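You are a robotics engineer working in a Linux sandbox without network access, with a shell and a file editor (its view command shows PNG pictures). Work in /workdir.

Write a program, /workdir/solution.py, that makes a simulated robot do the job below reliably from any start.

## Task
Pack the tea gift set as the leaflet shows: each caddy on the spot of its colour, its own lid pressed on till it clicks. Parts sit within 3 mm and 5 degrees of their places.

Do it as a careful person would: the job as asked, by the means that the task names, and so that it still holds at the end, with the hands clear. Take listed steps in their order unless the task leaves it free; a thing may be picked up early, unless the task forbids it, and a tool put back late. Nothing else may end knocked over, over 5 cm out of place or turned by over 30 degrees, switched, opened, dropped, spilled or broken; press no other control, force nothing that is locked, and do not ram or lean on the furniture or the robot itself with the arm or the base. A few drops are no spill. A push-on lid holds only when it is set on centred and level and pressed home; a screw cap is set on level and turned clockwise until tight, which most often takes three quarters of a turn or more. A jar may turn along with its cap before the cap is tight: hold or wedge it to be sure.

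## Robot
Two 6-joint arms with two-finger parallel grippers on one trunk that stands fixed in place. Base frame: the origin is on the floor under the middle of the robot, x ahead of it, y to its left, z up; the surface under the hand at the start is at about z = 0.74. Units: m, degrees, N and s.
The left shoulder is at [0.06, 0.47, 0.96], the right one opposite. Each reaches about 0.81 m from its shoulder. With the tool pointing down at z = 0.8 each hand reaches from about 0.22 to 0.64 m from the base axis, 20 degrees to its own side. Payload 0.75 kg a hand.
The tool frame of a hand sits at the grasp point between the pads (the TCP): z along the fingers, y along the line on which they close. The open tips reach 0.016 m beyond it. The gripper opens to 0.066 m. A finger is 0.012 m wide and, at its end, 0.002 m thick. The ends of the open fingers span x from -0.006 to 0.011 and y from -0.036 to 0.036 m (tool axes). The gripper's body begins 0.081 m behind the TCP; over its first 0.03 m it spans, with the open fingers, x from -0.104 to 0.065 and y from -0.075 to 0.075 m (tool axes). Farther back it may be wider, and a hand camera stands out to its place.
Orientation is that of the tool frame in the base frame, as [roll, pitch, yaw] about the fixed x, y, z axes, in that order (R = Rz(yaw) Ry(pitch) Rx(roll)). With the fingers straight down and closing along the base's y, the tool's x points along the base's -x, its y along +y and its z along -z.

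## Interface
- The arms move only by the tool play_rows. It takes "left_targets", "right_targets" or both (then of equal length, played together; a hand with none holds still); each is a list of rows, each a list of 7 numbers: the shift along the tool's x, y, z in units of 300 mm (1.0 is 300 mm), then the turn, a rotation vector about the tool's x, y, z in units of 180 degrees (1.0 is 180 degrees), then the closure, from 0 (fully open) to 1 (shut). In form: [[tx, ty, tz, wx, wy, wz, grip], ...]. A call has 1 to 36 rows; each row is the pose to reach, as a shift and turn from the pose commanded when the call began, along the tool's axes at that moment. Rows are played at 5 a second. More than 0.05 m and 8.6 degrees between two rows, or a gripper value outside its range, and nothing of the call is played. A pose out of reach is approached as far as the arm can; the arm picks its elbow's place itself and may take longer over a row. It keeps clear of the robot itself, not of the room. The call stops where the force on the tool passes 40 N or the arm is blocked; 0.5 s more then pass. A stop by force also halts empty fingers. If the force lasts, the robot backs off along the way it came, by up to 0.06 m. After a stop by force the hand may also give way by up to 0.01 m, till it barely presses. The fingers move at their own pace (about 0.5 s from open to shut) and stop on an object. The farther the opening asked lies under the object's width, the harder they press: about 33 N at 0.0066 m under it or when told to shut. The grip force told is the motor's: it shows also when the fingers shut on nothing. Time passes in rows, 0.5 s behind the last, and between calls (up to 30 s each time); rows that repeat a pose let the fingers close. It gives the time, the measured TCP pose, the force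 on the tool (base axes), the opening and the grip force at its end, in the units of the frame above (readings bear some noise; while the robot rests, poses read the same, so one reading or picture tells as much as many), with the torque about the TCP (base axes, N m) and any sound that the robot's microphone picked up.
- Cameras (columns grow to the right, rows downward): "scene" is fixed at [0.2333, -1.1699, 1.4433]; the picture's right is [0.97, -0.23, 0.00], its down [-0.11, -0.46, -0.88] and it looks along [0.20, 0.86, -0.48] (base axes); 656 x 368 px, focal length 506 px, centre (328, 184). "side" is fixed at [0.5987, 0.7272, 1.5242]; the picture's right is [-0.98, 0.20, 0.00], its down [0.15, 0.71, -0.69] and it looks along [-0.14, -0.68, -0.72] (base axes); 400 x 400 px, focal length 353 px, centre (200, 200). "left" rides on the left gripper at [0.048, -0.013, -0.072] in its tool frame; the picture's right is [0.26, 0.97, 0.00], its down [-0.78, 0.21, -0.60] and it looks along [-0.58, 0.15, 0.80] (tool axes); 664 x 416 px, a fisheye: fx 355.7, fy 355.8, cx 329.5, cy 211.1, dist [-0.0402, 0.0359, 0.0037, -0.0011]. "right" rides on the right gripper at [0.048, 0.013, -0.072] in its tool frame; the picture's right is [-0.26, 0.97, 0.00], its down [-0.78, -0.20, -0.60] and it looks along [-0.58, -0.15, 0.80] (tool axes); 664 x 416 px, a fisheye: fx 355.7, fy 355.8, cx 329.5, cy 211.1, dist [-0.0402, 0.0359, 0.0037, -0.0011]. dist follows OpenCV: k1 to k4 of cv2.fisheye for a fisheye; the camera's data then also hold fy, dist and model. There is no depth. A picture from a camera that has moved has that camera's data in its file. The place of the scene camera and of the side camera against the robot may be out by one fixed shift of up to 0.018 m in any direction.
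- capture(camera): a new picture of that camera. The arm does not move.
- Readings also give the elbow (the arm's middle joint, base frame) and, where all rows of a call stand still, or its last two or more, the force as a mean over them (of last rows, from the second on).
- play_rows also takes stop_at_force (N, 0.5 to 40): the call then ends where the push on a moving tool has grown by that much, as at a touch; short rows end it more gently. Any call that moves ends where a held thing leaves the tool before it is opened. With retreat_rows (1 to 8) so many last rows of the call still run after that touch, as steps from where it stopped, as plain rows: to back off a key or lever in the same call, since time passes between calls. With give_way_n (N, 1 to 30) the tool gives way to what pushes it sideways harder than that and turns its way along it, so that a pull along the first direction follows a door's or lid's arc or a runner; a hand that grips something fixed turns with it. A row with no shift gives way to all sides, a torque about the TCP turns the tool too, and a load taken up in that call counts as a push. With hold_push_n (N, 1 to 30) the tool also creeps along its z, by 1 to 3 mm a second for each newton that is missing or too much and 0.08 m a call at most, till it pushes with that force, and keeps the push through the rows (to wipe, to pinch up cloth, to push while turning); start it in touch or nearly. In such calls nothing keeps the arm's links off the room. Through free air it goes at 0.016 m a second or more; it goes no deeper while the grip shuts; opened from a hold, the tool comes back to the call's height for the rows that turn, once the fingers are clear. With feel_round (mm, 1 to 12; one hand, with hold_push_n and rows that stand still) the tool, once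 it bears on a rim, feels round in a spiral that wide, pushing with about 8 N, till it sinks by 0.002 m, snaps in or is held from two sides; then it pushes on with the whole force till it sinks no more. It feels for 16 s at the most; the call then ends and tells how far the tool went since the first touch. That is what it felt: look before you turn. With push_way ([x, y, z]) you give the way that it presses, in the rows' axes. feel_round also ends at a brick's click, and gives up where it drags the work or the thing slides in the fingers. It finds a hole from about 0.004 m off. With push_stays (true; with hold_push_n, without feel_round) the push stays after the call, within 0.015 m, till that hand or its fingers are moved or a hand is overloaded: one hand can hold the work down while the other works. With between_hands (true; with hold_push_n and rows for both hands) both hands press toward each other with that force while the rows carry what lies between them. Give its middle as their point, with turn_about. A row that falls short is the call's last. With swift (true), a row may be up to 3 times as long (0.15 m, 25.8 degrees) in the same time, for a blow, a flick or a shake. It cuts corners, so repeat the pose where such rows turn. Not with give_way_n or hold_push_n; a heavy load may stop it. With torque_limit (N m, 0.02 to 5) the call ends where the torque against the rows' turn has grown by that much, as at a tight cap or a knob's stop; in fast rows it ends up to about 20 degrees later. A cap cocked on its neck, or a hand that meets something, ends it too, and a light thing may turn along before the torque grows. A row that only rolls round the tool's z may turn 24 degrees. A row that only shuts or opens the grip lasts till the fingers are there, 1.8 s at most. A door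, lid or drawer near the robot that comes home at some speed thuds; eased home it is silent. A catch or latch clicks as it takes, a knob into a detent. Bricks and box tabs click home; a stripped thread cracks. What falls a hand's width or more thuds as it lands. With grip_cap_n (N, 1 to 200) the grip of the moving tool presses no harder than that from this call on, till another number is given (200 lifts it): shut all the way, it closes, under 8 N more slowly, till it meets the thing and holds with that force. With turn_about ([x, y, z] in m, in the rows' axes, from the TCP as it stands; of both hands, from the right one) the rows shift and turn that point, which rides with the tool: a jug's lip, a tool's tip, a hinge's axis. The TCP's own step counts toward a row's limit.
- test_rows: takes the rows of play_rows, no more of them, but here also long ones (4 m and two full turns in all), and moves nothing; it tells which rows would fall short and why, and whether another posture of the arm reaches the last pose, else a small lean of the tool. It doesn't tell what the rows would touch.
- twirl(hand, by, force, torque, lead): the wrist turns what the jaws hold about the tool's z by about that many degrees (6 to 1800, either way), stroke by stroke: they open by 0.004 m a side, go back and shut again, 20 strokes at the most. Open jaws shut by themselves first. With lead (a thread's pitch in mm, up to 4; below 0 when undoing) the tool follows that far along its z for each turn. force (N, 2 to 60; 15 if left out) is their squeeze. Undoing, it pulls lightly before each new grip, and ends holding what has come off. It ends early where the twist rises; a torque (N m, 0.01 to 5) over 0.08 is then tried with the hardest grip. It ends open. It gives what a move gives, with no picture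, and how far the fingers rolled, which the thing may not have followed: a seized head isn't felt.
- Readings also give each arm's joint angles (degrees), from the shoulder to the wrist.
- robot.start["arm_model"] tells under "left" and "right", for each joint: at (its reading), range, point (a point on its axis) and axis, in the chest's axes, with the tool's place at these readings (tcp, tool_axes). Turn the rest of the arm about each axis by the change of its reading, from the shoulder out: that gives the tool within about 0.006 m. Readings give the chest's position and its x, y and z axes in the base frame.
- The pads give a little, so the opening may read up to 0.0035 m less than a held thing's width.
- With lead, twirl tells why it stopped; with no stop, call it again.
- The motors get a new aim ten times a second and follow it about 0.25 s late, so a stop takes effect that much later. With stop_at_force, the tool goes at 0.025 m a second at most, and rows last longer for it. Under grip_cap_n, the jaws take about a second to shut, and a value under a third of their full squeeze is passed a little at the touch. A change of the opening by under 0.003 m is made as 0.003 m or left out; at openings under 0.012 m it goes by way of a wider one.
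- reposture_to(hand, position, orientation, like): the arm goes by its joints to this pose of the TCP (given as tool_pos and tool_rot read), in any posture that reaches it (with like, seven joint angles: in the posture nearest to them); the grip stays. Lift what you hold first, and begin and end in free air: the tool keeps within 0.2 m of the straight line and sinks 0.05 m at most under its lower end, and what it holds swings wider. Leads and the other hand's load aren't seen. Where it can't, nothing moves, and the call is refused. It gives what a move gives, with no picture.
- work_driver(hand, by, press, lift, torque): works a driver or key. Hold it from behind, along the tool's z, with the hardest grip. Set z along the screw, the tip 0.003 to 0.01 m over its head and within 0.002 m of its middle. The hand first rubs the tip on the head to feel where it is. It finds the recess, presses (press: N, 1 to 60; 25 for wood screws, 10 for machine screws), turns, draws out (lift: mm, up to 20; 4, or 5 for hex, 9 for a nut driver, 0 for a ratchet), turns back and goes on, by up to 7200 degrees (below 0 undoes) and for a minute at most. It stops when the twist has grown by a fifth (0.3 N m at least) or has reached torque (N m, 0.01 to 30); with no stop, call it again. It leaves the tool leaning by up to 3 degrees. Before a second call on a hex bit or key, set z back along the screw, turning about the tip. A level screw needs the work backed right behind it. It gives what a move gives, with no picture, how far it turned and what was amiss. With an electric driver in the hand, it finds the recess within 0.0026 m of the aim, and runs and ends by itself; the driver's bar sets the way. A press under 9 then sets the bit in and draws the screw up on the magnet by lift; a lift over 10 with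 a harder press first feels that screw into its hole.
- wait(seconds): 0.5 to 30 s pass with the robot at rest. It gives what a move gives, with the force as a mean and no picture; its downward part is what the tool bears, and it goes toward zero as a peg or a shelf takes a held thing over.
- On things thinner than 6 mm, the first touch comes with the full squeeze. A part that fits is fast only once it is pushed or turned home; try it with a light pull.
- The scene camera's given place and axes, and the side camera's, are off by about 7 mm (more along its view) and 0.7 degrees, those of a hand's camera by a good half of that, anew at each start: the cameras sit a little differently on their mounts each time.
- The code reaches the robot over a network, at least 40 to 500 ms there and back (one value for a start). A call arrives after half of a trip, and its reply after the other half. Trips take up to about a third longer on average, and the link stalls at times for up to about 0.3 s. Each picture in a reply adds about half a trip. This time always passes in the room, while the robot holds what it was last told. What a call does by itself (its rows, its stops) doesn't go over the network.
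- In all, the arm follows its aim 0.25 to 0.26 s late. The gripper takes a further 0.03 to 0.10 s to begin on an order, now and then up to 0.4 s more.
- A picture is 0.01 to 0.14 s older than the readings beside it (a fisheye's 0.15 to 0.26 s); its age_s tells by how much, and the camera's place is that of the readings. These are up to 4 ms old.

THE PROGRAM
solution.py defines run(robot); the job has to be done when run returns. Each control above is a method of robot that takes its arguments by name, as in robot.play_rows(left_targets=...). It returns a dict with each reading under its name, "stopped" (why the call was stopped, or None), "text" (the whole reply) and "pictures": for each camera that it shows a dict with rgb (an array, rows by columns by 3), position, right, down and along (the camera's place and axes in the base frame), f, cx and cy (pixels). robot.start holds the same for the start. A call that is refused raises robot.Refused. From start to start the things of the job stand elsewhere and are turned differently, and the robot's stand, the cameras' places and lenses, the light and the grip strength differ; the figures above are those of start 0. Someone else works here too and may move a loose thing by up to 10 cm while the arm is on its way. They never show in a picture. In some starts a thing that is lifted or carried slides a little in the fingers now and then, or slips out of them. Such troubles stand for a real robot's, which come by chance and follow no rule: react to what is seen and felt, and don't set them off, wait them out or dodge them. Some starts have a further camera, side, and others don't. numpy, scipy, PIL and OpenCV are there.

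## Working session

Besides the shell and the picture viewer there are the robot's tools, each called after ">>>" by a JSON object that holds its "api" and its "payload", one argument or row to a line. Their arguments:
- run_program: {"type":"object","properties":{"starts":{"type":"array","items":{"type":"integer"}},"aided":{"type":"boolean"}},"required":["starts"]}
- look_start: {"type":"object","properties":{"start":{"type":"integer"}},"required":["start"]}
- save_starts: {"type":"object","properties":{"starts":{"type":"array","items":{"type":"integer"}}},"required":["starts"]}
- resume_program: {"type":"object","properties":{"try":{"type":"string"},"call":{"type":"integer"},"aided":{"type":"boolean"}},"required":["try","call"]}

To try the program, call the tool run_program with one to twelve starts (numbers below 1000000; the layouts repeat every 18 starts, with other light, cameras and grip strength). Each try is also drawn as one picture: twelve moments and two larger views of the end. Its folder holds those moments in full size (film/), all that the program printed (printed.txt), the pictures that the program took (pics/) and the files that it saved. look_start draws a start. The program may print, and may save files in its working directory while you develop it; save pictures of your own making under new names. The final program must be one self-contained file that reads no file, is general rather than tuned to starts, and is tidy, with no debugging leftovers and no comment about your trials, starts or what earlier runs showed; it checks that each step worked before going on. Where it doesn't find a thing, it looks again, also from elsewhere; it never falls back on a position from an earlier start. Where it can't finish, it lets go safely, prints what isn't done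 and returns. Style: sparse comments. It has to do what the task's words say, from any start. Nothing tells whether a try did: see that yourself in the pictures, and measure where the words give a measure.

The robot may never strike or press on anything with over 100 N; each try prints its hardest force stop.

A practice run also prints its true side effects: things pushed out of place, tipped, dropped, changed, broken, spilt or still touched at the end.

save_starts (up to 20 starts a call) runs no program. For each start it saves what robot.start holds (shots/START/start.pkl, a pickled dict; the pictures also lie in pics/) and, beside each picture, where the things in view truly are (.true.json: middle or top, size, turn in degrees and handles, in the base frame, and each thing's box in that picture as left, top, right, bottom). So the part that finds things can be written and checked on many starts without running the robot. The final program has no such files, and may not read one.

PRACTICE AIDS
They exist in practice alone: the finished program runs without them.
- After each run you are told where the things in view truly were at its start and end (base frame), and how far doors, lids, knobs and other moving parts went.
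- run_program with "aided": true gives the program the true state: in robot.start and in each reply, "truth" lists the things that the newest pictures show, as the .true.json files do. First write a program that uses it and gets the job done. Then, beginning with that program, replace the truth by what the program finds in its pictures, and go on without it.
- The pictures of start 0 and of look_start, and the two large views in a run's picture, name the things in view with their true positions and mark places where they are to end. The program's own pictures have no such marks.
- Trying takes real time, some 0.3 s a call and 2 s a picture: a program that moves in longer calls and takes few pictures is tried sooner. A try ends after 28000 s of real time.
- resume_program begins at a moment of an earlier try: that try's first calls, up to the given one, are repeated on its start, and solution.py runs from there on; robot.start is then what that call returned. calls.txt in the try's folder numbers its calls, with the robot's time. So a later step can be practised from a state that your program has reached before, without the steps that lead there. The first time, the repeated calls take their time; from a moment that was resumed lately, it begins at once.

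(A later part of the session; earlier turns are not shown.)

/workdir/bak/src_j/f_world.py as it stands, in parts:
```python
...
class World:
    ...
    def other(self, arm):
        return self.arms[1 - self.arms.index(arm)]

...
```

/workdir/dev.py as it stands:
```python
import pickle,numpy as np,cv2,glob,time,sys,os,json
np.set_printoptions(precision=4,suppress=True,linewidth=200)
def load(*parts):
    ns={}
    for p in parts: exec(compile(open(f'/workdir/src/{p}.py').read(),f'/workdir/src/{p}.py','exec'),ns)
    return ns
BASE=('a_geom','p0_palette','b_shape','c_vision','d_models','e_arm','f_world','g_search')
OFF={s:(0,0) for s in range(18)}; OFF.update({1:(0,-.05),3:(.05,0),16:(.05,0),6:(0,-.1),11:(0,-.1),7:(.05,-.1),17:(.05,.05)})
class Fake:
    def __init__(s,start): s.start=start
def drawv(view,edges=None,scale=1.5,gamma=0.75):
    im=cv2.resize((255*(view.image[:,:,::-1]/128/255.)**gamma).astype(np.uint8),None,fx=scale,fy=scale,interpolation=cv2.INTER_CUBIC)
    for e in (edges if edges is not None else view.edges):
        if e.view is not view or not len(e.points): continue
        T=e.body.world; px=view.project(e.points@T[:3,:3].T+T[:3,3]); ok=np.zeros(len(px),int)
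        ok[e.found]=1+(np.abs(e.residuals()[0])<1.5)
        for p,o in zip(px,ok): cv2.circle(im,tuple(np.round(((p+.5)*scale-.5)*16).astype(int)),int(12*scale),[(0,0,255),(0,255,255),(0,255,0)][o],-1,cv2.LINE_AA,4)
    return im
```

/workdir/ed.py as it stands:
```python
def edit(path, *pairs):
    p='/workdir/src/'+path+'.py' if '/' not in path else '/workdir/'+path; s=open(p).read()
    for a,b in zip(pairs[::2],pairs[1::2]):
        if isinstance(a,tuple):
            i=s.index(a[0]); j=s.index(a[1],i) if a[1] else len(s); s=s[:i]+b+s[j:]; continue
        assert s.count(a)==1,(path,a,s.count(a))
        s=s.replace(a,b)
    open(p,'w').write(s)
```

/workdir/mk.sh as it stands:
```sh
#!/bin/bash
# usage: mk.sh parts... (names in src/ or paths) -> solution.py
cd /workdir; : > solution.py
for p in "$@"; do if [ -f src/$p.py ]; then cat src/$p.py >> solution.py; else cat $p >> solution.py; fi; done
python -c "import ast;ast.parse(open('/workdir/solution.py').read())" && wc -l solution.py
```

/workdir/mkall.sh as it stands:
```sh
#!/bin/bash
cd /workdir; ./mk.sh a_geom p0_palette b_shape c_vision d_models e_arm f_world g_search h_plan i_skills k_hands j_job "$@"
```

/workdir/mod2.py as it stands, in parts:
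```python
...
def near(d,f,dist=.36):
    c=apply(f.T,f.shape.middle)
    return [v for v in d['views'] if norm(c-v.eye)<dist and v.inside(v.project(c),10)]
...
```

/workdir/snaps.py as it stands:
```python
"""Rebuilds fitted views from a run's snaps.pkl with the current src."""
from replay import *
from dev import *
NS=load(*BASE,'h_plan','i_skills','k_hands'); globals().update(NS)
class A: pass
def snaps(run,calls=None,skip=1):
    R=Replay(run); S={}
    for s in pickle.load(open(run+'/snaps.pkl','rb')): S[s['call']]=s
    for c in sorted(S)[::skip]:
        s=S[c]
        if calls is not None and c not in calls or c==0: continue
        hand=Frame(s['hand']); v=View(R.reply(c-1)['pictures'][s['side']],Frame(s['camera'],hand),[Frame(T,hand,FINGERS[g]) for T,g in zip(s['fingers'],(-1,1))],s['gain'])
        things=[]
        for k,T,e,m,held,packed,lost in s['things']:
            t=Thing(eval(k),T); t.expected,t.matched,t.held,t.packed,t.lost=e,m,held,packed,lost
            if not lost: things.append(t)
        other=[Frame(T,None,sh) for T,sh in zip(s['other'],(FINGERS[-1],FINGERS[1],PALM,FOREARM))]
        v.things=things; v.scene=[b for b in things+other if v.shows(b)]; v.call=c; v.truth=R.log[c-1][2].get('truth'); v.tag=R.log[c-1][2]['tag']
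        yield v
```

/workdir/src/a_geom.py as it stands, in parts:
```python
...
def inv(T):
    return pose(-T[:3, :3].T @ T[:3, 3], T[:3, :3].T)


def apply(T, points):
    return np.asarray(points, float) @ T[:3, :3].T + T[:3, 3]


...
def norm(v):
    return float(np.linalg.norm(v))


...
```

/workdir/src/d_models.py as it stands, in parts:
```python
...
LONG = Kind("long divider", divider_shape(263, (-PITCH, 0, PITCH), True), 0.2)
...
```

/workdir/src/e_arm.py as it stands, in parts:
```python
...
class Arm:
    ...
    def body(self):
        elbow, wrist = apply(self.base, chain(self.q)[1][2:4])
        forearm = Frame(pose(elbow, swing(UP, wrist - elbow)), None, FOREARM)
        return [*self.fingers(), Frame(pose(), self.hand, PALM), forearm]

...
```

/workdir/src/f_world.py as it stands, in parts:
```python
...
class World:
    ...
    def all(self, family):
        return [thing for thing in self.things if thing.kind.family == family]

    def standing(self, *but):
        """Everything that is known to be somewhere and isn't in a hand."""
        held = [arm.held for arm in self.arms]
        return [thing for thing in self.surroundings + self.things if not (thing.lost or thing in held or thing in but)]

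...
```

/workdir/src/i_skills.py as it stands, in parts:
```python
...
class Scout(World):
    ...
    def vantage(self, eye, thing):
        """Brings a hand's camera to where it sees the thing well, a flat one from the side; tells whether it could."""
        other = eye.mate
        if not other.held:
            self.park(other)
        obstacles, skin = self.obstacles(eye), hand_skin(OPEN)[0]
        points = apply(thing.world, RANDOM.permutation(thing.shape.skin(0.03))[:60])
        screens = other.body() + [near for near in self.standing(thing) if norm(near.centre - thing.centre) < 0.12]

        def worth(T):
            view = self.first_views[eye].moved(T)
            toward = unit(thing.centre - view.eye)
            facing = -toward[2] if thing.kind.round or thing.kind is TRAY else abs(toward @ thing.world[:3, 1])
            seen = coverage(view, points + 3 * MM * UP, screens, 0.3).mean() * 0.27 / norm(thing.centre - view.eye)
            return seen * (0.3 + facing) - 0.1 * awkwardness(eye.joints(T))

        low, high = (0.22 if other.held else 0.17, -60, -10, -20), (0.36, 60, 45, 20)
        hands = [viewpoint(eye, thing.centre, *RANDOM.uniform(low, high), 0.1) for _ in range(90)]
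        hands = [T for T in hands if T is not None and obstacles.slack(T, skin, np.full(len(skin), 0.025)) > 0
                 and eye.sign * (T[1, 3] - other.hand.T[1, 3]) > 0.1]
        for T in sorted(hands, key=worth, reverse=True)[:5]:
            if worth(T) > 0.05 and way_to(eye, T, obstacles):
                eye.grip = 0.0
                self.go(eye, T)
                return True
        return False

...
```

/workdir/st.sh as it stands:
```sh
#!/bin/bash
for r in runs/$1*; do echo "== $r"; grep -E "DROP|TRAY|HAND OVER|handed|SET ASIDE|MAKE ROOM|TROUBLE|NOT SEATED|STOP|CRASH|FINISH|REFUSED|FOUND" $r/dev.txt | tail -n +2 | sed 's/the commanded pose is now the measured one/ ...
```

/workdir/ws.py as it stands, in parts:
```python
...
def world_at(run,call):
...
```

View /workdir/runs/038_start5085/film.png

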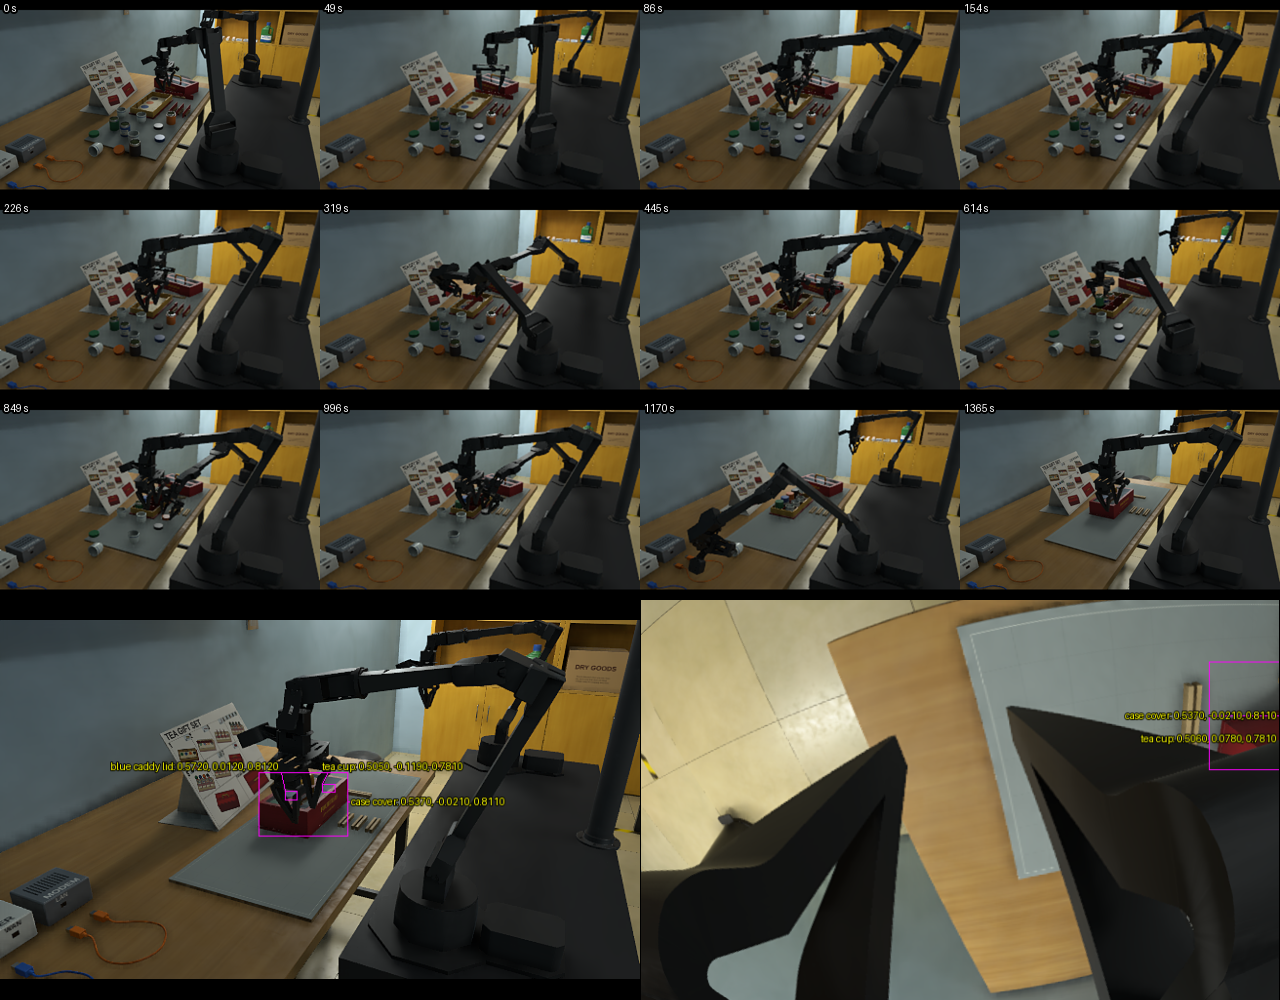

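```bash
cd /workdir && export OMP_NUM_THREADS=1 && python - <<'EOF'
from ed import edit
edit('i_skills','''        screens = other.body() + [near for near in self.standing(thing) if norm(near.centre - thing.centre) < 0.12]
''','''        screens = other.body() + [near for near in self.standing(thing) if near in self.things
                                  and norm(near.centre - thing.centre) < 0.09 + near.shape.radius]
''')
EOF
./mkall.sh exp/log.py && cat ws.py | head -40 && cat > t100.py <<'EOF'
from ws import *
import time
w=world_at('runs/038_start5085',46) if False else world_at('runs/038_start5085',60)
print([(t.kind.name,round(t.shape.radius,3)) for t in w.things][:8])
L=w.all('divider') or [t for t in w.things if t.kind is LONG]
long=[t for t in w.things if t.kind is LONG][0]
w.go=lambda arm,T: print('go',arm.side,(T[:3,3]*1e3).round())
w.park=lambda arm: None
for k in range(4):
    t=time.time(); print(w.vantage(w.arms[1],long),round(time.time()-t,1))
t=time.time(); print(w.vantage(w.arms[1],w.tray),round(time.time()-t,1))
EOF
python t100.py 2>&1 | tail -20
```

```text
2634 solution.py
"""A world rebuilt from a run's snapshot."""
from snaps import *
import time
def world_at(run,call):
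    S=[s for s in pickle.load(open(run+'/snaps.pkl','rb')) if s['now']<=call][-1]
    w=World(Fake(pickle.load(open(run+'/calls.pkl','rb'))[0])); c=spread(1,1,1,1,1,1); w.surroundings=[]
    for k,T,e,m,held,packed,lost in S['things']:
        kind=eval(k)
        if kind in (PLATFORM,TABLE,LEAFLET): w.surroundings.append(Thing(kind,T)); continue
        t=w.add(kind,T,c); t.packed,t.lost=packed,lost
        if kind is TRAY: w.tray=t
        if kind is MAT: w.mat=t
    return w
def show(h):
    return h and f"{h.arm.side} lean {180-tilt_of(h.grip.T):.0f} cost {h.cost:.1f} open {h.opening*1e3:.0f} final {h.final} onward {len(h.onward)} target {(h.target[:3,3]*1e3).round()} tilt {tilt_of(h.target):.0f}"
[('tray', 0.162), ('mat', 0.485), ('cover', 0.167), ('long divider', 0.132), ('holder', 0.081), ('short divider', 0.067), ('holder', 0.042), ('short divider', 0.067)]
Traceback (most recent call last):
  File "/workdir/t100.py", line 10, in <module>
    t=time.time(); print(w.vantage(w.arms[1],long),round(time.time()-t,1))
                         ^^^^^^^^^
AttributeError: 'World' object has no attribute 'vantage'
```

```bash
cd /workdir && export OMP_NUM_THREADS=1 && sed -i 's/w=World(Fake/w=Scout(Fake/' ws.py && python t100.py 2>&1 | tail -12
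```

```text
[('tray', 0.162), ('mat', 0.485), ('cover', 0.167), ('long divider', 0.132), ('holder', 0.081), ('short divider', 0.067), ('holder', 0.042), ('short divider', 0.067)]
go right [ 494. -249.  866.]
True 0.2
go right [ 479. -292.  871.]
True 0.2
go right [ 491. -306.  868.]
True 0.2
go right [ 469. -287.  872.]
True 0.2
go right [514. -69. 874.]
True 0.2
```

>>> {"api": "run_program", "payload": {
  "starts": [5088,5089,5090,5091,5092,5093,5095,5097,5101,5109,5110,5111]
}}

```text
start 5088: the program ran to its end; ended at 1079 s after 550 calls; force stops 0; side effects: none; picture: runs/039_start5088/film.png
truly, at the start (base frame, m): long divider middle [0.485, -0.22, 0.765], turned 0.0 degrees; short divider middle [0.33, -0.02, 0.765], turned -90.0 degrees; short divider middle [0.37, -0.02, 0.765], turned -90.0 degrees; short divider middle [0.41, -0.02, 0.765], turned -90.0 degrees; green tea caddy middle [0.656, 0.356, 0.778], turned 60.0 degrees; tea cup middle [0.61, 0.45, 0.765], turned -96.0 degrees; blue tea caddy middle [0.553, 0.289, 0.778], turned 54.0 degrees; tea cup middle [0.527, 0.185, 0.773], turned -102.0 degrees; orange tea caddy middle [0.452, 0.265, 0.778], turned -33.0 degrees; tea cup middle [0.414, 0.173, 0.773], turned -118.0 degrees; black tea caddy middle [0.326, 0.263, 0.778], turned 17.0 degrees; tea cup middle [0.325, 0.18, 0.773], turned 154.0 degrees; case cover middle [0.536, -0.415, 0.803], turned -42.0 degrees; green caddy lid middle [0.506, 0.442, 0.753], turned 28.0 degrees; blue caddy lid middle [0.525, 0.365, 0.756], turned 90.0 degrees; orange caddy lid middle [0.421, 0.388, 0.756], turned -86.0 degrees
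truly, at the end (base frame, m): long divider middle [0.538, -0.022, 0.773], turned 90.0 degrees; short divider middle [0.537, -0.088, 0.773], turned -180.0 degrees; short divider middle [0.537, 0.045, 0.773], turned 0.0 degrees; short divider middle [0.538, -0.022, 0.773], turned 180.0 degrees; green tea caddy middle [0.572, 0.076, 0.786], turned 30.0 degrees; tea cup middle [0.505, -0.121, 0.781], turned -156.0 degrees; blue tea caddy middle [0.571, 0.012, 0.786], turned -66.0 degrees; tea cup middle [0.505, 0.011, 0.781], turned -117.0 degrees; orange tea caddy middle [0.571, -0.054, 0.786], turned -63.0 degrees; tea cup middle [0.505, -0.055, 0.781], turned -132.0 degrees; black tea caddy middle [0.572, -0.121, 0.786], turned 3.0 degrees; tea cup middle [0.505, 0.077, 0.781], turned 154.0 degrees; case cover middle [0.537, -0.022, 0.811], turned 90.0 degrees; green caddy lid middle [0.572, 0.076, 0.812], turned -63.0 degrees; blue caddy lid middle [0.571, 0.012, 0.812], turned -29.0 degrees; orange caddy lid middle [0.571, -0.054, 0.812], turned -27.0 degrees

start 5089: the program ran to its end; ended at 1235 s after 626 calls; force stops 0; side effects: none; picture: runs/039_start5089/film.png
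truly, at the start (base frame, m): long divider middle [0.485, -0.22, 0.765], turned 0.0 degrees; short divider middle [0.33, -0.02, 0.765], turned -90.0 degrees; short divider middle [0.37, -0.02, 0.765], turned -90.0 degrees; short divider middle [0.41, -0.02, 0.765], turned -90.0 degrees; green tea caddy middle [0.56, 0.265, 0.778], turned 151.0 degrees; tea cup middle [0.658, 0.287, 0.773], turned 82.0 degrees; blue tea caddy middle [0.324, 0.376, 0.778], turned -159.0 degrees; tea cup middle [0.489, 0.19, 0.773], turned -92.0 degrees; orange tea caddy middle [0.413, 0.428, 0.778], turned 84.0 degrees; tea cup middle [0.41, 0.117, 0.773], turned -18.0 degrees; black tea caddy middle [0.336, 0.275, 0.778], turned -15.0 degrees; tea cup middle [0.346, 0.199, 0.773], turned -29.0 degrees; case cover middle [0.466, -0.427, 0.803], turned -59.0 degrees; green caddy lid middle [0.641, 0.181, 0.756], turned 68.0 degrees; blue caddy lid middle [0.53, 0.41, 0.756], turned -104.0 degrees; orange caddy lid middle [0.62, 0.449, 0.752], turned -151.0 degrees
truly, at the end (base frame, m): long divider middle [0.539, -0.02, 0.773], turned 90.0 degrees; short divider middle [0.539, -0.086, 0.773], turned 180.0 degrees; short divider middle [0.54, 0.046, 0.773], turned 0.0 degrees; short divider middle [0.539, -0.02, 0.773], turned 180.0 degrees; green tea caddy middle [0.574, 0.079, 0.786], turned 121.0 degrees; tea cup middle [0.506, -0.118, 0.781], turned 36.0 degrees; blue tea caddy middle [0.572, 0.013, 0.786], turned 97.0 degrees; tea cup middle [0.507, -0.053, 0.781], turned -137.0 degrees; orange tea caddy middle [0.572, -0.053, 0.786], turned 9.0 degrees; tea cup middle [0.506, 0.013, 0.781], turned -19.0 degrees; black tea caddy middle [0.573, -0.119, 0.786], turned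 -60.0 degrees; tea cup middle [0.506, 0.079, 0.781], turned -31.0 degrees; case cover middle [0.539, -0.021, 0.811], turned 90.0 degrees; green caddy lid middle [0.574, 0.079, 0.812], turned 68.0 degrees; blue caddy lid middle [0.572, 0.013, 0.812], turned 121.0 degrees; orange caddy lid middle [0.572, -0.053, 0.812], turned 73.0 degrees

start 5090: the program ran to its end; ended at 1232 s after 540 calls; force stops 0; side effects: none; picture: runs/039_start5090/film.png
truly, at the start (base frame, m): long divider middle [0.485, -0.22, 0.765], turned 0.0 degrees; short divider middle [0.33, -0.02, 0.765], turned -90.0 degrees; short divider middle [0.37, -0.02, 0.765], turned -90.0 degrees; short divider middle [0.41, -0.02, 0.765], turned -90.0 degrees; green tea caddy middle [0.641, 0.274, 0.778], turned -20.0 degrees; tea cup middle [0.53, 0.45, 0.764], turned 21.0 degrees; blue tea caddy middle [0.452, 0.21, 0.778], turned 71.0 degrees; tea cup middle [0.551, 0.18, 0.773], turned 14.0 degrees; orange tea caddy middle [0.417, 0.451, 0.774], turned 65.0 degrees; tea cup middle [0.362, 0.308, 0.773], turned 159.0 degrees; black tea caddy middle [0.368, 0.16, 0.778], turned 21.0 degrees; tea cup middle [0.454, 0.297, 0.773], turned 86.0 degrees; case cover middle [0.541, -0.379, 0.803], turned -165.0 degrees; green caddy lid middle [0.656, 0.418, 0.754], turned -88.0 degrees; blue caddy lid middle [0.538, 0.25, 0.756], turned 1.0 degrees; orange caddy lid middle [0.445, 0.365, 0.756], turned 90.0 degrees
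truly, at the end (base frame, m): long divider middle [0.538, -0.02, 0.773], turned 90.0 degrees; short divider middle [0.537, -0.087, 0.773], turned -180.0 degrees; short divider middle [0.537, 0.046, 0.773], turned 0.0 degrees; short divider middle [0.537, -0.02, 0.773], turned -180.0 degrees; green tea caddy middle [0.57, 0.079, 0.786], turned -50.0 degrees; tea cup middle [0.505, -0.119, 0.781], turned 49.0 degrees; blue tea caddy middle [0.57, 0.013, 0.786], turned 162.0 degrees; tea cup middle [0.505, 0.013, 0.781], turned -1.0 degrees; orange tea caddy middle [0.571, -0.052, 0.786], turned -8.0 degrees; tea cup middle [0.504, 0.078, 0.781], turned 144.0 degrees; black tea caddy middle [0.572, -0.119, 0.786], turned 1.0 degrees; tea cup middle [0.505, -0.053, 0.781], turned 161.0 degrees; case cover middle [0.538, -0.021, 0.811], turned -90.0 degrees; green caddy lid middle [0.57, 0.079, 0.812], turned -134.0 degrees; blue caddy lid middle [0.57, 0.013, 0.812], turned 77.0 degrees; orange caddy lid middle [0.571, -0.052, 0.812], turned 120.0 degrees

start 5091: the program ran to its end; ended at 1223 s after 593 calls; force stops 0; side effects: none; picture: runs/039_start5091/film.png
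truly, at the start (base frame, m): long divider middle [0.485, -0.22, 0.765], turned 0.0 degrees; short divider middle [0.33, -0.02, 0.765], turned -90.0 degrees; short divider middle [0.37, -0.02, 0.765], turned -90.0 degrees; short divider middle [0.41, -0.02, 0.765], turned -90.0 degrees; green tea caddy middle [0.626, 0.309, 0.778], turned 163.0 degrees; tea cup middle [0.605, 0.195, 0.773], turned -90.0 degrees; blue tea caddy middle [0.45, 0.285, 0.778], turned -173.0 degrees; tea cup middle [0.6, 0.475, 0.764], turned -10.0 degrees; orange tea caddy middle [0.309, 0.127, 0.778], turned 97.0 degrees; tea cup middle [0.445, 0.195, 0.773], turned -90.0 degrees; black tea caddy middle [0.351, 0.301, 0.778], turned -6.0 degrees; tea cup middle [0.365, 0.195, 0.773], turned -90.0 degrees; case cover middle [0.584, -0.363, 0.803], turned 176.0 degrees; green caddy lid middle [0.624, 0.392, 0.756], turned -88.0 degrees; blue caddy lid middle [0.525, 0.365, 0.756], turned 90.0 degrees; orange caddy lid middle [0.524, 0.219, 0.756], turned -157.0 degrees
truly, at the end (base frame, m): long divider middle [0.539, -0.02, 0.773], turned 90.0 degrees; short divider middle [0.539, -0.086, 0.773], turned 180.0 degrees; short divider middle [0.538, 0.046, 0.773], turned 0.0 degrees; short divider middle [0.539, -0.021, 0.773], turned 180.0 degrees; green tea caddy middle [0.573, 0.078, 0.786], turned 133.0 degrees; tea cup middle [0.507, -0.054, 0.781], turned -105.0 degrees; blue tea caddy middle [0.572, 0.014, 0.786], turned -99.0 degrees; tea cup middle [0.506, -0.119, 0.781], turned -141.0 degrees; orange tea caddy middle [0.571, -0.053, 0.786], turned 67.0 degrees; tea cup middle [0.506, 0.012, 0.781], turned -75.0 degrees; black tea caddy middle [0.572, -0.119, 0.786],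 turned -36.0 degrees; tea cup middle [0.506, 0.078, 0.781], turned -90.0 degrees; case cover middle [0.539, -0.021, 0.811], turned -90.0 degrees; green caddy lid middle [0.573, 0.078, 0.812], turned -118.0 degrees; blue caddy lid middle [0.572, 0.014, 0.812], turned 149.0 degrees; orange caddy lid middle [0.571, -0.053, 0.812], turned -83.0 degrees

start 5092: the program ran to its end; ended at 1385 s after 675 calls; force stops 0; side effects: none; picture: runs/039_start5092/film.png
truly, at the start (base frame, m): long divider middle [0.535, -0.22, 0.765], turned 0.0 degrees; short divider middle [0.38, -0.02, 0.765], turned -90.0 degrees; short divider middle [0.42, -0.02, 0.765], turned -90.0 degrees; short divider middle [0.46, -0.02, 0.765], turned -90.0 degrees; green tea caddy middle [0.688, 0.271, 0.778], turned -74.0 degrees; tea cup middle [0.575, 0.317, 0.773], turned -65.0 degrees; blue tea caddy middle [0.554, 0.446, 0.774], turned -139.0 degrees; tea cup middle [0.693, 0.166, 0.773], turned 19.0 degrees; orange tea caddy middle [0.486, 0.205, 0.778], turned -95.0 degrees; tea cup middle [0.407, 0.123, 0.773], turned 32.0 degrees; black tea caddy middle [0.641, 0.448, 0.774], turned 34.0 degrees; tea cup middle [0.399, 0.243, 0.773], turned -140.0 degrees; case cover middle [0.538, -0.4, 0.803], turned 172.0 degrees; green caddy lid middle [0.655, 0.365, 0.756], turned 90.0 degrees; blue caddy lid middle [0.383, 0.435, 0.755], turned 96.0 degrees; orange caddy lid middle [0.493, 0.335, 0.756], turned 128.0 degrees
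truly, at the end (base frame, m): long divider middle [0.587, -0.022, 0.773], turned 90.0 degrees; short divider middle [0.586, -0.088, 0.773], turned 180.0 degrees; short divider middle [0.586, 0.044, 0.773], turned 0.0 degrees; short divider middle [0.586, -0.022, 0.773], turned 180.0 degrees; green tea caddy middle [0.62, 0.077, 0.786], turned -103.0 degrees; tea cup middle [0.554, -0.12, 0.781], turned -110.0 degrees; blue tea caddy middle [0.618, 0.01, 0.786], turned 72.0 degrees; tea cup middle [0.555, -0.055, 0.781], turned -10.0 degrees; orange tea caddy middle [0.621, -0.055, 0.786], turned -124.0 degrees; tea cup middle [0.554, 0.011, 0.781], turned 2.0 degrees; black tea caddy middle [0.62, -0.121, 0.786], turned -40.0 degrees; tea cup middle [0.553, 0.077, 0.781], turned -125.0 degrees; case cover middle [0.587, -0.023, 0.811], turned -90.0 degrees; green caddy lid middle [0.62, 0.077, 0.812], turned 45.0 degrees; blue caddy lid middle [0.618, 0.01, 0.812], turned -40.0 degrees; orange caddy lid middle [0.621, -0.055, 0.812], turned 83.0 degrees

start 5093: the program ran to its end; ended at 1342 s after 565 calls; force stops 0; side effects: none; picture: runs/039_start5093/film.png
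truly, at the start (base frame, m): long divider middle [0.535, -0.17, 0.765], turned 0.0 degrees; short divider middle [0.38, 0.03, 0.765], turned -90.0 degrees; short divider middle [0.42, 0.03, 0.765], turned -90.0 degrees; short divider middle [0.46, 0.03, 0.765], turned -90.0 degrees; green tea caddy middle [0.535, 0.245, 0.778], turned -110.0 degrees; tea cup middle [0.669, 0.286, 0.773], turned -15.0 degrees; blue tea caddy middle [0.575, 0.33, 0.778], turned -90.0 degrees; tea cup middle [0.368, 0.166, 0.773], turned 103.0 degrees; orange tea caddy middle [0.483, 0.323, 0.778], turned -162.0 degrees; tea cup middle [0.471, 0.532, 0.764], turned 179.0 degrees; black tea caddy middle [0.363, 0.356, 0.778], turned 161.0 degrees; tea cup middle [0.415, 0.245, 0.773], turned -90.0 degrees; case cover middle [0.507, -0.379, 0.803], turned -136.0 degrees; green caddy lid middle [0.594, 0.423, 0.756], turned 71.0 degrees; blue caddy lid middle [0.696, 0.486, 0.753], turned -35.0 degrees; orange caddy lid middle [0.506, 0.405, 0.756], turned 58.0 degrees
truly, at the end (base frame, m): long divider middle [0.587, 0.029, 0.773], turned 90.0 degrees; short divider middle [0.587, 0.096, 0.773], turned 0.0 degrees; short divider middle [0.586, -0.037, 0.773], turned 180.0 degrees; short divider middle [0.587, 0.029, 0.773], turned 0.0 degrees; green tea caddy middle [0.622, 0.127, 0.786], turned -110.0 degrees; tea cup middle [0.554, -0.069, 0.781], turned -106.0 degrees; blue tea caddy middle [0.622, 0.062, 0.786], turned -30.0 degrees; tea cup middle [0.554, -0.003, 0.781], turned -167.0 degrees; orange tea caddy middle [0.62, -0.004, 0.786], turned 93.0 degrees; tea cup middle [0.554, 0.129, 0.781], turned -39.0 degrees; black tea caddy middle [0.619, -0.07, 0.786], turned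 12.0 degrees; tea cup middle [0.555, 0.062, 0.781], turned -76.0 degrees; case cover middle [0.588, 0.03, 0.811], turned -90.0 degrees; green caddy lid middle [0.622, 0.127, 0.812], turned 71.0 degrees; blue caddy lid middle [0.622, 0.062, 0.812], turned -96.0 degrees; orange caddy lid middle [0.62, -0.004, 0.812], turned -62.0 degrees

start 5095: the program ran to its end; ended at 1321 s after 584 calls; force stops 0; side effects: none; picture: runs/039_start5095/film.png
truly, at the start (base frame, m): long divider middle [0.485, -0.27, 0.765], turned 0.0 degrees; short divider middle [0.33, -0.07, 0.765], turned -90.0 degrees; short divider middle [0.37, -0.07, 0.765], turned -90.0 degrees; short divider middle [0.41, -0.07, 0.765], turned -90.0 degrees; green tea caddy middle [0.445, 0.267, 0.778], turned 146.0 degrees; tea cup middle [0.603, 0.164, 0.773], turned 12.0 degrees; blue tea caddy middle [0.679, 0.299, 0.775], turned -165.0 degrees; tea cup middle [0.399, 0.438, 0.763], turned -15.0 degrees; orange tea caddy middle [0.441, 0.151, 0.778], turned -26.0 degrees; tea cup middle [0.381, 0.043, 0.773], turned 75.0 degrees; black tea caddy middle [0.321, 0.222, 0.778], turned -15.0 degrees; tea cup middle [0.345, -0.186, 0.773], turned 54.0 degrees; case cover middle [0.518, -0.457, 0.803], turned 172.0 degrees; green caddy lid middle [0.534, 0.313, 0.756], turned -122.0 degrees; blue caddy lid middle [0.466, 0.4, 0.752], turned -1.0 degrees; orange caddy lid middle [0.579, 0.395, 0.753], turned 111.0 degrees
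truly, at the end (base frame, m): long divider middle [0.539, -0.07, 0.773], turned 90.0 degrees; short divider middle [0.54, -0.136, 0.773], turned -180.0 degrees; short divider middle [0.539, -0.071, 0.773], turned -180.0 degrees; short divider middle [0.538, -0.004, 0.773], turned -180.0 degrees; green tea caddy middle [0.572, 0.029, 0.786], turned 101.0 degrees; tea cup middle [0.507, 0.028, 0.781], turned 1.0 degrees; blue tea caddy middle [0.572, -0.036, 0.786], turned 165.0 degrees; tea cup middle [0.507, -0.17, 0.781], turned -164.0 degrees; orange tea caddy middle [0.573, -0.102, 0.786], turned -24.0 degrees; tea cup middle [0.506, -0.038, 0.781], turned 61.0 degrees; black tea caddy middle [0.574, -0.169, 0.786], turned -15.0 degrees; tea cup middle [0.507, -0.103, 0.781], turned 54.0 degrees; case cover middle [0.539, -0.071, 0.811], turned -90.0 degrees; green caddy lid middle [0.572, 0.029, 0.812], turned 180.0 degrees; blue caddy lid middle [0.572, -0.036, 0.812], turned -136.0 degrees; orange caddy lid middle [0.573, -0.102, 0.812], turned -45.0 degrees

start 5097: the program ran to its end; ended at 1372 s after 685 calls; force stops 0; side effects: none; picture: runs/039_start5097/film.png
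truly, at the start (base frame, m): long divider middle [0.535, -0.22, 0.765], turned 0.0 degrees; short divider middle [0.38, -0.02, 0.765], turned -90.0 degrees; short divider middle [0.42, -0.02, 0.765], turned -90.0 degrees; short divider middle [0.46, -0.02, 0.765], turned -90.0 degrees; green tea caddy middle [0.692, 0.453, 0.773], turned -26.0 degrees; tea cup middle [0.764, 0.341, 0.763], turned -106.0 degrees; blue tea caddy middle [0.605, 0.447, 0.774], turned -66.0 degrees; tea cup middle [0.642, 0.176, 0.773], turned 141.0 degrees; orange tea caddy middle [0.491, 0.296, 0.778], turned 14.0 degrees; tea cup middle [0.36, 0.16, 0.773], turned -115.0 degrees; black tea caddy middle [0.574, 0.275, 0.778], turned -62.0 degrees; tea cup middle [0.377, 0.263, 0.773], turned 159.0 degrees; case cover middle [0.527, -0.434, 0.803], turned -74.0 degrees; green caddy lid middle [0.657, 0.262, 0.756], turned 3.0 degrees; blue caddy lid middle [0.442, 0.107, 0.756], turned -39.0 degrees; orange caddy lid middle [0.468, 0.399, 0.756], turned 165.0 degrees
truly, at the end (base frame, m): long divider middle [0.586, -0.02, 0.773], turned 90.0 degrees; short divider middle [0.586, -0.087, 0.773], turned 180.0 degrees; short divider middle [0.586, 0.046, 0.773], turned 0.0 degrees; short divider middle [0.586, -0.02, 0.773], turned 179.0 degrees; green tea caddy middle [0.621, 0.079, 0.786], turned -87.0 degrees; tea cup middle [0.554, -0.119, 0.781], turned 143.0 degrees; blue tea caddy middle [0.62, 0.014, 0.786], turned 163.0 degrees; tea cup middle [0.553, 0.013, 0.781], turned 126.0 degrees; orange tea caddy middle [0.62, -0.054, 0.786], turned -17.0 degrees; tea cup middle [0.554, -0.052, 0.781], turned -129.0 degrees; black tea caddy middle [0.619, -0.118, 0.786], turned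 -106.0 degrees; tea cup middle [0.554, 0.078, 0.781], turned 115.0 degrees; case cover middle [0.586, -0.021, 0.811], turned 90.0 degrees; green caddy lid middle [0.621, 0.079, 0.812], turned -11.0 degrees; blue caddy lid middle [0.62, 0.014, 0.812], turned -112.0 degrees; orange caddy lid middle [0.62, -0.054, 0.812], turned 122.0 degrees

start 5101: the program ran to its end; ended at 1365 s after 665 calls; force stops 0; side effects: none; picture: runs/039_start5101/film.png
truly, at the start (base frame, m): long divider middle [0.535, -0.32, 0.765], turned 0.0 degrees; short divider middle [0.38, -0.12, 0.765], turned -90.0 degrees; short divider middle [0.42, -0.12, 0.765], turned -90.0 degrees; short divider middle [0.46, -0.12, 0.765], turned -90.0 degrees; green tea caddy middle [0.655, 0.18, 0.778], turned -90.0 degrees; tea cup middle [0.667, 0.08, 0.773], turned 178.0 degrees; blue tea caddy middle [0.647, 0.344, 0.775], turned -85.0 degrees; tea cup middle [0.575, 0.095, 0.773], turned -90.0 degrees; orange tea caddy middle [0.469, 0.016, 0.778], turned 156.0 degrees; tea cup middle [0.443, 0.108, 0.773], turned -90.0 degrees; black tea caddy middle [0.357, 0.191, 0.778], turned 90.0 degrees; tea cup middle [0.366, 0.086, 0.773], turned -36.0 degrees; case cover middle [0.587, -0.532, 0.803], turned 113.0 degrees; green caddy lid middle [0.692, 0.262, 0.756], turned -159.0 degrees; blue caddy lid middle [0.546, 0.235, 0.756], turned 57.0 degrees; orange caddy lid middle [0.471, 0.254, 0.756], turned 7.0 degrees
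truly, at the end (base frame, m): long divider middle [0.589, -0.12, 0.773], turned 90.0 degrees; short divider middle [0.589, -0.186, 0.773], turned -180.0 degrees; short divider middle [0.59, -0.12, 0.773], turned 180.0 degrees; short divider middle [0.589, -0.054, 0.773], turned 180.0 degrees; green tea caddy middle [0.624, -0.021, 0.786], turned 154.0 degrees; tea cup middle [0.557, -0.088, 0.781], turned 179.0 degrees; blue tea caddy middle [0.622, -0.086, 0.786], turned -175.0 degrees; tea cup middle [0.556, -0.021, 0.781], turned -105.0 degrees; orange tea caddy middle [0.622, -0.152, 0.786], turned 156.0 degrees; tea cup middle [0.557, -0.153, 0.781], turned -105.0 degrees; black tea caddy middle [0.623, -0.218, 0.786], turned 61.0 degrees; tea cup middle [0.557, -0.219, 0.781], turned -51.0 degrees; case cover middle [0.589, -0.12, 0.811], turned -90.0 degrees; green caddy lid middle [0.624, -0.021, 0.812], turned 157.0 degrees; blue caddy lid middle [0.622, -0.086, 0.812], turned 27.0 degrees; orange caddy lid middle [0.622, -0.152, 0.812], turned -42.0 degrees

start 5109: the program ran to its end; ended at 1198 s after 542 calls; force stops 0; side effects: none; picture: runs/039_start5109/film.png
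truly, at the start (base frame, m): long divider middle [0.485, -0.22, 0.765], turned 0.0 degrees; short divider middle [0.33, -0.02, 0.765], turned -90.0 degrees; short divider middle [0.37, -0.02, 0.765], turned -90.0 degrees; short divider middle [0.41, -0.02, 0.765], turned -90.0 degrees; green tea caddy middle [0.626, 0.309, 0.778], turned 163.0 degrees; tea cup middle [0.605, 0.195, 0.773], turned -90.0 degrees; blue tea caddy middle [0.45, 0.285, 0.778], turned -174.0 degrees; tea cup middle [0.6, 0.474, 0.764], turned -10.0 degrees; orange tea caddy middle [0.309, 0.127, 0.778], turned 97.0 degrees; tea cup middle [0.445, 0.195, 0.773], turned -90.0 degrees; black tea caddy middle [0.351, 0.301, 0.778], turned -6.0 degrees; tea cup middle [0.365, 0.195, 0.773], turned -90.0 degrees; case cover middle [0.584, -0.363, 0.803], turned 176.0 degrees; green caddy lid middle [0.624, 0.392, 0.756], turned -88.0 degrees; blue caddy lid middle [0.525, 0.365, 0.756], turned 90.0 degrees; orange caddy lid middle [0.524, 0.219, 0.756], turned -157.0 degrees
truly, at the end (base frame, m): long divider middle [0.538, -0.021, 0.773], turned 90.0 degrees; short divider middle [0.537, -0.087, 0.773], turned 180.0 degrees; short divider middle [0.537, 0.045, 0.773], turned 0.0 degrees; short divider middle [0.537, -0.021, 0.773], turned 180.0 degrees; green tea caddy middle [0.571, 0.077, 0.786], turned 134.0 degrees; tea cup middle [0.506, -0.054, 0.781], turned -105.0 degrees; blue tea caddy middle [0.57, 0.013, 0.786], turned -99.0 degrees; tea cup middle [0.506, -0.119, 0.781], turned -129.0 degrees; orange tea caddy middle [0.571, -0.054, 0.786], turned 67.0 degrees; tea cup middle [0.505, 0.012, 0.781], turned -75.0 degrees; black tea caddy middle [0.57, -0.12, 0.786], turned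 -36.0 degrees; tea cup middle [0.505, 0.078, 0.781], turned -90.0 degrees; case cover middle [0.538, -0.022, 0.811], turned -90.0 degrees; green caddy lid middle [0.571, 0.077, 0.812], turned -118.0 degrees; blue caddy lid middle [0.57, 0.013, 0.812], turned 149.0 degrees; orange caddy lid middle [0.571, -0.054, 0.812], turned -83.0 degrees

start 5110: the program ran to its end; ended at 1279 s after 586 calls; force stops 0; side effects: none; picture: runs/039_start5110/film.png
truly, at the start (base frame, m): long divider middle [0.535, -0.22, 0.765], turned 0.0 degrees; short divider middle [0.38, -0.02, 0.765], turned -90.0 degrees; short divider middle [0.42, -0.02, 0.765], turned -90.0 degrees; short divider middle [0.46, -0.02, 0.765], turned -90.0 degrees; green tea caddy middle [0.688, 0.271, 0.778], turned -74.0 degrees; tea cup middle [0.575, 0.317, 0.773], turned -65.0 degrees; blue tea caddy middle [0.554, 0.446, 0.774], turned -139.0 degrees; tea cup middle [0.693, 0.166, 0.773], turned 19.0 degrees; orange tea caddy middle [0.486, 0.205, 0.778], turned -95.0 degrees; tea cup middle [0.407, 0.123, 0.773], turned 32.0 degrees; black tea caddy middle [0.641, 0.448, 0.774], turned 34.0 degrees; tea cup middle [0.399, 0.243, 0.773], turned -140.0 degrees; case cover middle [0.538, -0.4, 0.803], turned 172.0 degrees; green caddy lid middle [0.655, 0.365, 0.756], turned 90.0 degrees; blue caddy lid middle [0.383, 0.435, 0.755], turned 96.0 degrees; orange caddy lid middle [0.493, 0.335, 0.756], turned 128.0 degrees
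truly, at the end (base frame, m): long divider middle [0.587, -0.02, 0.773], turned 90.0 degrees; short divider middle [0.586, -0.087, 0.773], turned 180.0 degrees; short divider middle [0.587, 0.046, 0.773], turned 0.0 degrees; short divider middle [0.586, -0.021, 0.773], turned 180.0 degrees; green tea caddy middle [0.62, 0.078, 0.786], turned -105.0 degrees; tea cup middle [0.554, -0.118, 0.781], turned -110.0 degrees; blue tea caddy middle [0.62, 0.011, 0.786], turned -89.0 degrees; tea cup middle [0.555, -0.053, 0.781], turned 4.0 degrees; orange tea caddy middle [0.62, -0.054, 0.786], turned -109.0 degrees; tea cup middle [0.555, 0.013, 0.781], turned 2.0 degrees; black tea caddy middle [0.619, -0.12, 0.786], turned -40.0 degrees; tea cup middle [0.555, 0.079, 0.781], turned -125.0 degrees; case cover middle [0.586, -0.021, 0.811], turned -90.0 degrees; green caddy lid middle [0.62, 0.078, 0.812], turned 104.0 degrees; blue caddy lid middle [0.62, 0.011, 0.812], turned -38.0 degrees; orange caddy lid middle [0.62, -0.054, 0.812], turned 69.0 degrees

start 5111: the program ran to its end; ended at 1174 s after 538 calls; force stops 0; side effects: none; picture: runs/039_start5111/film.png
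truly, at the start (base frame, m): long divider middle [0.535, -0.17, 0.765], turned 0.0 degrees; short divider middle [0.38, 0.03, 0.765], turned -90.0 degrees; short divider middle [0.42, 0.03, 0.765], turned -90.0 degrees; short divider middle [0.46, 0.03, 0.765], turned -90.0 degrees; green tea caddy middle [0.535, 0.245, 0.778], turned -110.0 degrees; tea cup middle [0.669, 0.286, 0.773], turned -15.0 degrees; blue tea caddy middle [0.575, 0.33, 0.778], turned -90.0 degrees; tea cup middle [0.368, 0.166, 0.773], turned 103.0 degrees; orange tea caddy middle [0.483, 0.323, 0.778], turned -162.0 degrees; tea cup middle [0.471, 0.532, 0.764], turned 179.0 degrees; black tea caddy middle [0.363, 0.356, 0.778], turned 161.0 degrees; tea cup middle [0.415, 0.245, 0.773], turned -90.0 degrees; case cover middle [0.507, -0.379, 0.803], turned -136.0 degrees; green caddy lid middle [0.594, 0.423, 0.756], turned 71.0 degrees; blue caddy lid middle [0.696, 0.486, 0.753], turned -35.0 degrees; orange caddy lid middle [0.506, 0.405, 0.756], turned 58.0 degrees
truly, at the end (base frame, m): long divider middle [0.587, 0.03, 0.773], turned 90.0 degrees; short divider middle [0.587, 0.096, 0.773], turned 0.0 degrees; short divider middle [0.587, -0.036, 0.773], turned 180.0 degrees; short divider middle [0.587, 0.03, 0.773], turned 0.0 degrees; green tea caddy middle [0.622, 0.129, 0.786], turned -110.0 degrees; tea cup middle [0.555, -0.069, 0.781], turned -15.0 degrees; blue tea caddy middle [0.621, 0.063, 0.786], turned -30.0 degrees; tea cup middle [0.554, -0.003, 0.781], turned -172.0 degrees; orange tea caddy middle [0.62, -0.003, 0.786], turned 94.0 degrees; tea cup middle [0.555, 0.128, 0.781], turned -41.0 degrees; black tea caddy middle [0.62, -0.069, 0.786], turned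 116.0 degrees; tea cup middle [0.555, 0.063, 0.781], turned -75.0 degrees; case cover middle [0.587, 0.029, 0.811], turned -90.0 degrees; green caddy lid middle [0.622, 0.129, 0.812], turned 41.0 degrees; blue caddy lid middle [0.621, 0.063, 0.812], turned -95.0 degrees; orange caddy lid middle [0.62, -0.003, 0.812], turned -77.0 degrees
```

```bash
cd /workdir && export OMP_NUM_THREADS=1 && cat > t101.py <<'EOF'
from snaps import *
np.set_printoptions(precision=1,suppress=True,linewidth=220)
D={5076:"537 -21 537 -86 536 46 536 -21 537 -21 570 78 570 13 571 -53 571 -120 505 78 504 12 505 -53 504 -119",
5077:"539 -70 539 -136 538 -71 539 -4 539 -70 573 28 571 -36 573 -102 572 -170 507 29 506 -37 505 -103 506 -169",
5078:"538 -19 538 -85 538 47 538 -19 539 -20 572 79 571 15 571 -51 571 -118 505 80 506 14 506 -51 506 -118",
5079:"588 -20 588 -86 588 46 588 -20 588 -21 622 79 622 13 622 -53 623 -118 556 79 556 14 556 -53 556 -120",
5080:"538 -21 538 -87 538 45 538 -21 538 -22 572 76 573 11 571 -54 572 -120 507 77 506 11 505 -54 505 -119",
5081:"538 -21 538 -87 538 45 538 -21 538 -22 572 77 571 12 572 -53 571 -120 505 78 505 12 505 -54 505 -120",
5082:"539 -120 539 -186 539 -120 540 -54 539 -120 573 -21 572 -87 572 -153 573 -218 506 -21 506 -88 507 -153 507 -219",
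5083:"587 -121 587 -187 587 -121 587 -55 587 -121 621 -22 621 -87 622 -154 621 -220 554 -23 555 -87 555 -153 555 -219",
5084:"538 -21 538 -86 538 46 538 -21 539 -21 572 78 572 12 570 -53 570 -120 506 78 506 12 506 -54 504 -120",
5085:"538 -20 537 -86 538 46 538 -21 537 -21 571 79 572 12 572 -53 571 -119 506 78 505 12 505 -52 505 -119",
5086:"537 -20 538 -86 537 45 537 -21 538 -20 571 79 571 13 570 -53 570 -120 506 78 505 13 504 -52 504 -120",
5087:"539 -120 539 -186 539 -121 539 -54 540 -119 572 -21 573 -87 572 -152 572 -219 506 -21 506 -87 506 -153 506 -219",
5088:"538 -22 537 -88 537 45 538 -22 537 -22 572 76 571 12 571 -54 572 -121 505 77 505 11 505 -55 505 -121",
5089:"539 -20 539 -86 540 46 539 -20 539 -21 574 79 572 13 572 -53 573 -119 506 79 506 13 507 -53 506 -118",
5090:"538 -20 537 -87 537 46 537 -20 538 -21 570 79 570 13 571 -52 572 -119 504 78 505 13 505 -53 505 -119",
5091:"539 -20 539 -86 538 46 539 -21 539 -21 573 78 572 14 571 -53 572 -119 506 78 506 12 507 -54 506 -119",
5092:"587 -22 586 -88 586 44 586 -22 587 -23 620 77 618 10 621 -55 620 -121 553 77 554 11 555 -55 554 -120",
5093:"587 29 587 96 586 -37 587 29 588 30 622 127 622 62 620 -4 619 -70 554 129 555 62 554 -3 554 -69",
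5095:"539 -70 540 -136 539 -71 538 -4 539 -71 572 29 572 -36 573 -102 574 -169 507 28 506 -38 507 -103 507 -170",
5097:"586 -20 586 -87 586 46 586 -20 586 -21 621 79 620 14 620 -54 619 -118 554 78 553 13 554 -52 554 -119",
5101:"589 -120 589 -186 590 -120 589 -54 589 -120 624 -21 622 -86 622 -152 623 -218 556 -21 557 -88 557 -153 557 -219",
5109:"538 -21 537 -87 537 45 537 -21 538 -22 571 77 570 13 571 -54 570 -120 505 78 505 12 506 -54 506 -119",
5110:"587 -20 586 -87 587 46 586 -21 586 -21 620 78 620 11 620 -54 619 -120 555 79 555 13 555 -53 554 -118",
5111:"587 30 587 96 587 -36 587 30 587 29 622 129 621 63 620 -3 620 -69 555 128 555 63 555 -3 555 -69"}
nom=np.array([(x,y) for x in (33,-33) for y in (99,33,-33,-99)],float); TR=[];ES=[];DV=[]
for st,s in D.items():
    v=np.array(s.split(),float).reshape(-1,2); o=v[:5].mean(0); tr=v[5:]-o-nom
    run=glob.glob(f'runs/03[89]_start{st}')[0]
    log=pickle.load(open(run+'/calls.pkl','rb'))[1]; S=pickle.load(open(run+'/snaps.pkl','rb'))
    s=[s for s in S if 'audit' in log[s['call']-1][2]['tag']][-1]; tray=[t[1] for t in s['things'] if t[0]=='TRAY'][0]
    e=np.array([apply(inv(tray),t[1][:3,3])[:2] for t in s['things'] if t[0][:3] in('CLO','CUP')])*1e3
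    es=np.array([e[np.linalg.norm(e-n,axis=1).argmin()]-n for n in nom])
    DV.append(np.mean([apply(inv(tray),t[1][:3,3])[:2] for t in s['things'] if t[0] in('LONG','SHORT')],0)*1e3)
    TR.append(tr); ES.append(es)
TR=np.array(TR);ES=np.array(ES)
print('true mean',TR.mean(0).T,'sd',TR.std(0).T,sep='\n'); print('est mean',ES.mean(0).T,'sd',ES.std(0).T,sep='\n'); print('diff sd',(TR-ES).std(0).T)
print('dividers est',np.mean(DV,0),np.std(DV,0)); print(np.sort(np.linalg.norm(TR,axis=2).ravel())[-12:],np.sort(np.linalg.norm(ES,axis=2).ravel())[-12:])
EOF
python t101.py; ./st.sh 039 110 8 | grep -v -E "truth|FINISH|FOUND" | head -50
```

```text
true mean
[[ 0.9  0.4  0.4  0.4  0.6  0.5  0.7  0.4]
 [-0.3  0.4  0.5  0.2 -0.2 -0.   0.4  0.4]]
sd
[[0.7 0.8 0.8 0.9 0.7 0.5 0.6 0.6]
 [0.6 0.8 0.6 0.5 0.5 0.6 0.5 0.6]]
est mean
[[ 0.3 -0.1 -0.   0.1 -0.1 -0.3 -0.2 -0.3]
 [-0.4  0.4  0.1 -0.2 -0.2 -0.2 -0.1 -0.1]]
sd
[[0.5 0.6 0.7 0.6 0.5 0.3 0.5 0.4]
 [0.6 0.7 0.5 0.5 0.4 0.5 0.5 0.5]]
diff sd [[0.5 0.5 0.5 0.5 0.4 0.4 0.4 0.4]
 [0.4 0.4 0.3 0.4 0.3 0.3 0.4 0.4]]
dividers est [-0.6 -0.1] [0.2 0.1]
[2.  2.  2.  2.  2.  2.  2.  2.1 2.2 2.2 2.3 2.4] [1.3 1.3 1.3 1.3 1.4 1.4 1.4 1.5 1.5 1.8 1.8 1.9]
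== runs/039_start5088
[430 828s] TROUBLE something has moved
== runs/039_start5089
[381 768s] NOT SEATED orange caddy [3.4 0.1 0. ] 47/60 
[381 768s] TROUBLE the orange caddy doesn't sit in its place
== runs/039_start5090
== runs/039_start5091
== runs/039_start5092
[120 310s] NOT SEATED short divider [3.5 0.1 1.3] 60/66 
[120 310s] TROUBLE the short divider doesn't sit in its place
== runs/039_start5093
== runs/039_start5095
[196 466s] TROUBLE something has moved
[450 1001s] STOP row 5 (left hand): the held thing left the tool; 
[450 1001s] TROUBLE the lift was stopped
== runs/039_start5097
[315 641s] TROUBLE something has moved
== runs/039_start5101
[187 402s] TROUBLE the green caddy can't be set down in this grip
[273 622s] TROUBLE something has moved
== runs/039_start5109
== runs/039_start5110
[185 442s] TROUBLE something has moved
== runs/039_start5111
```

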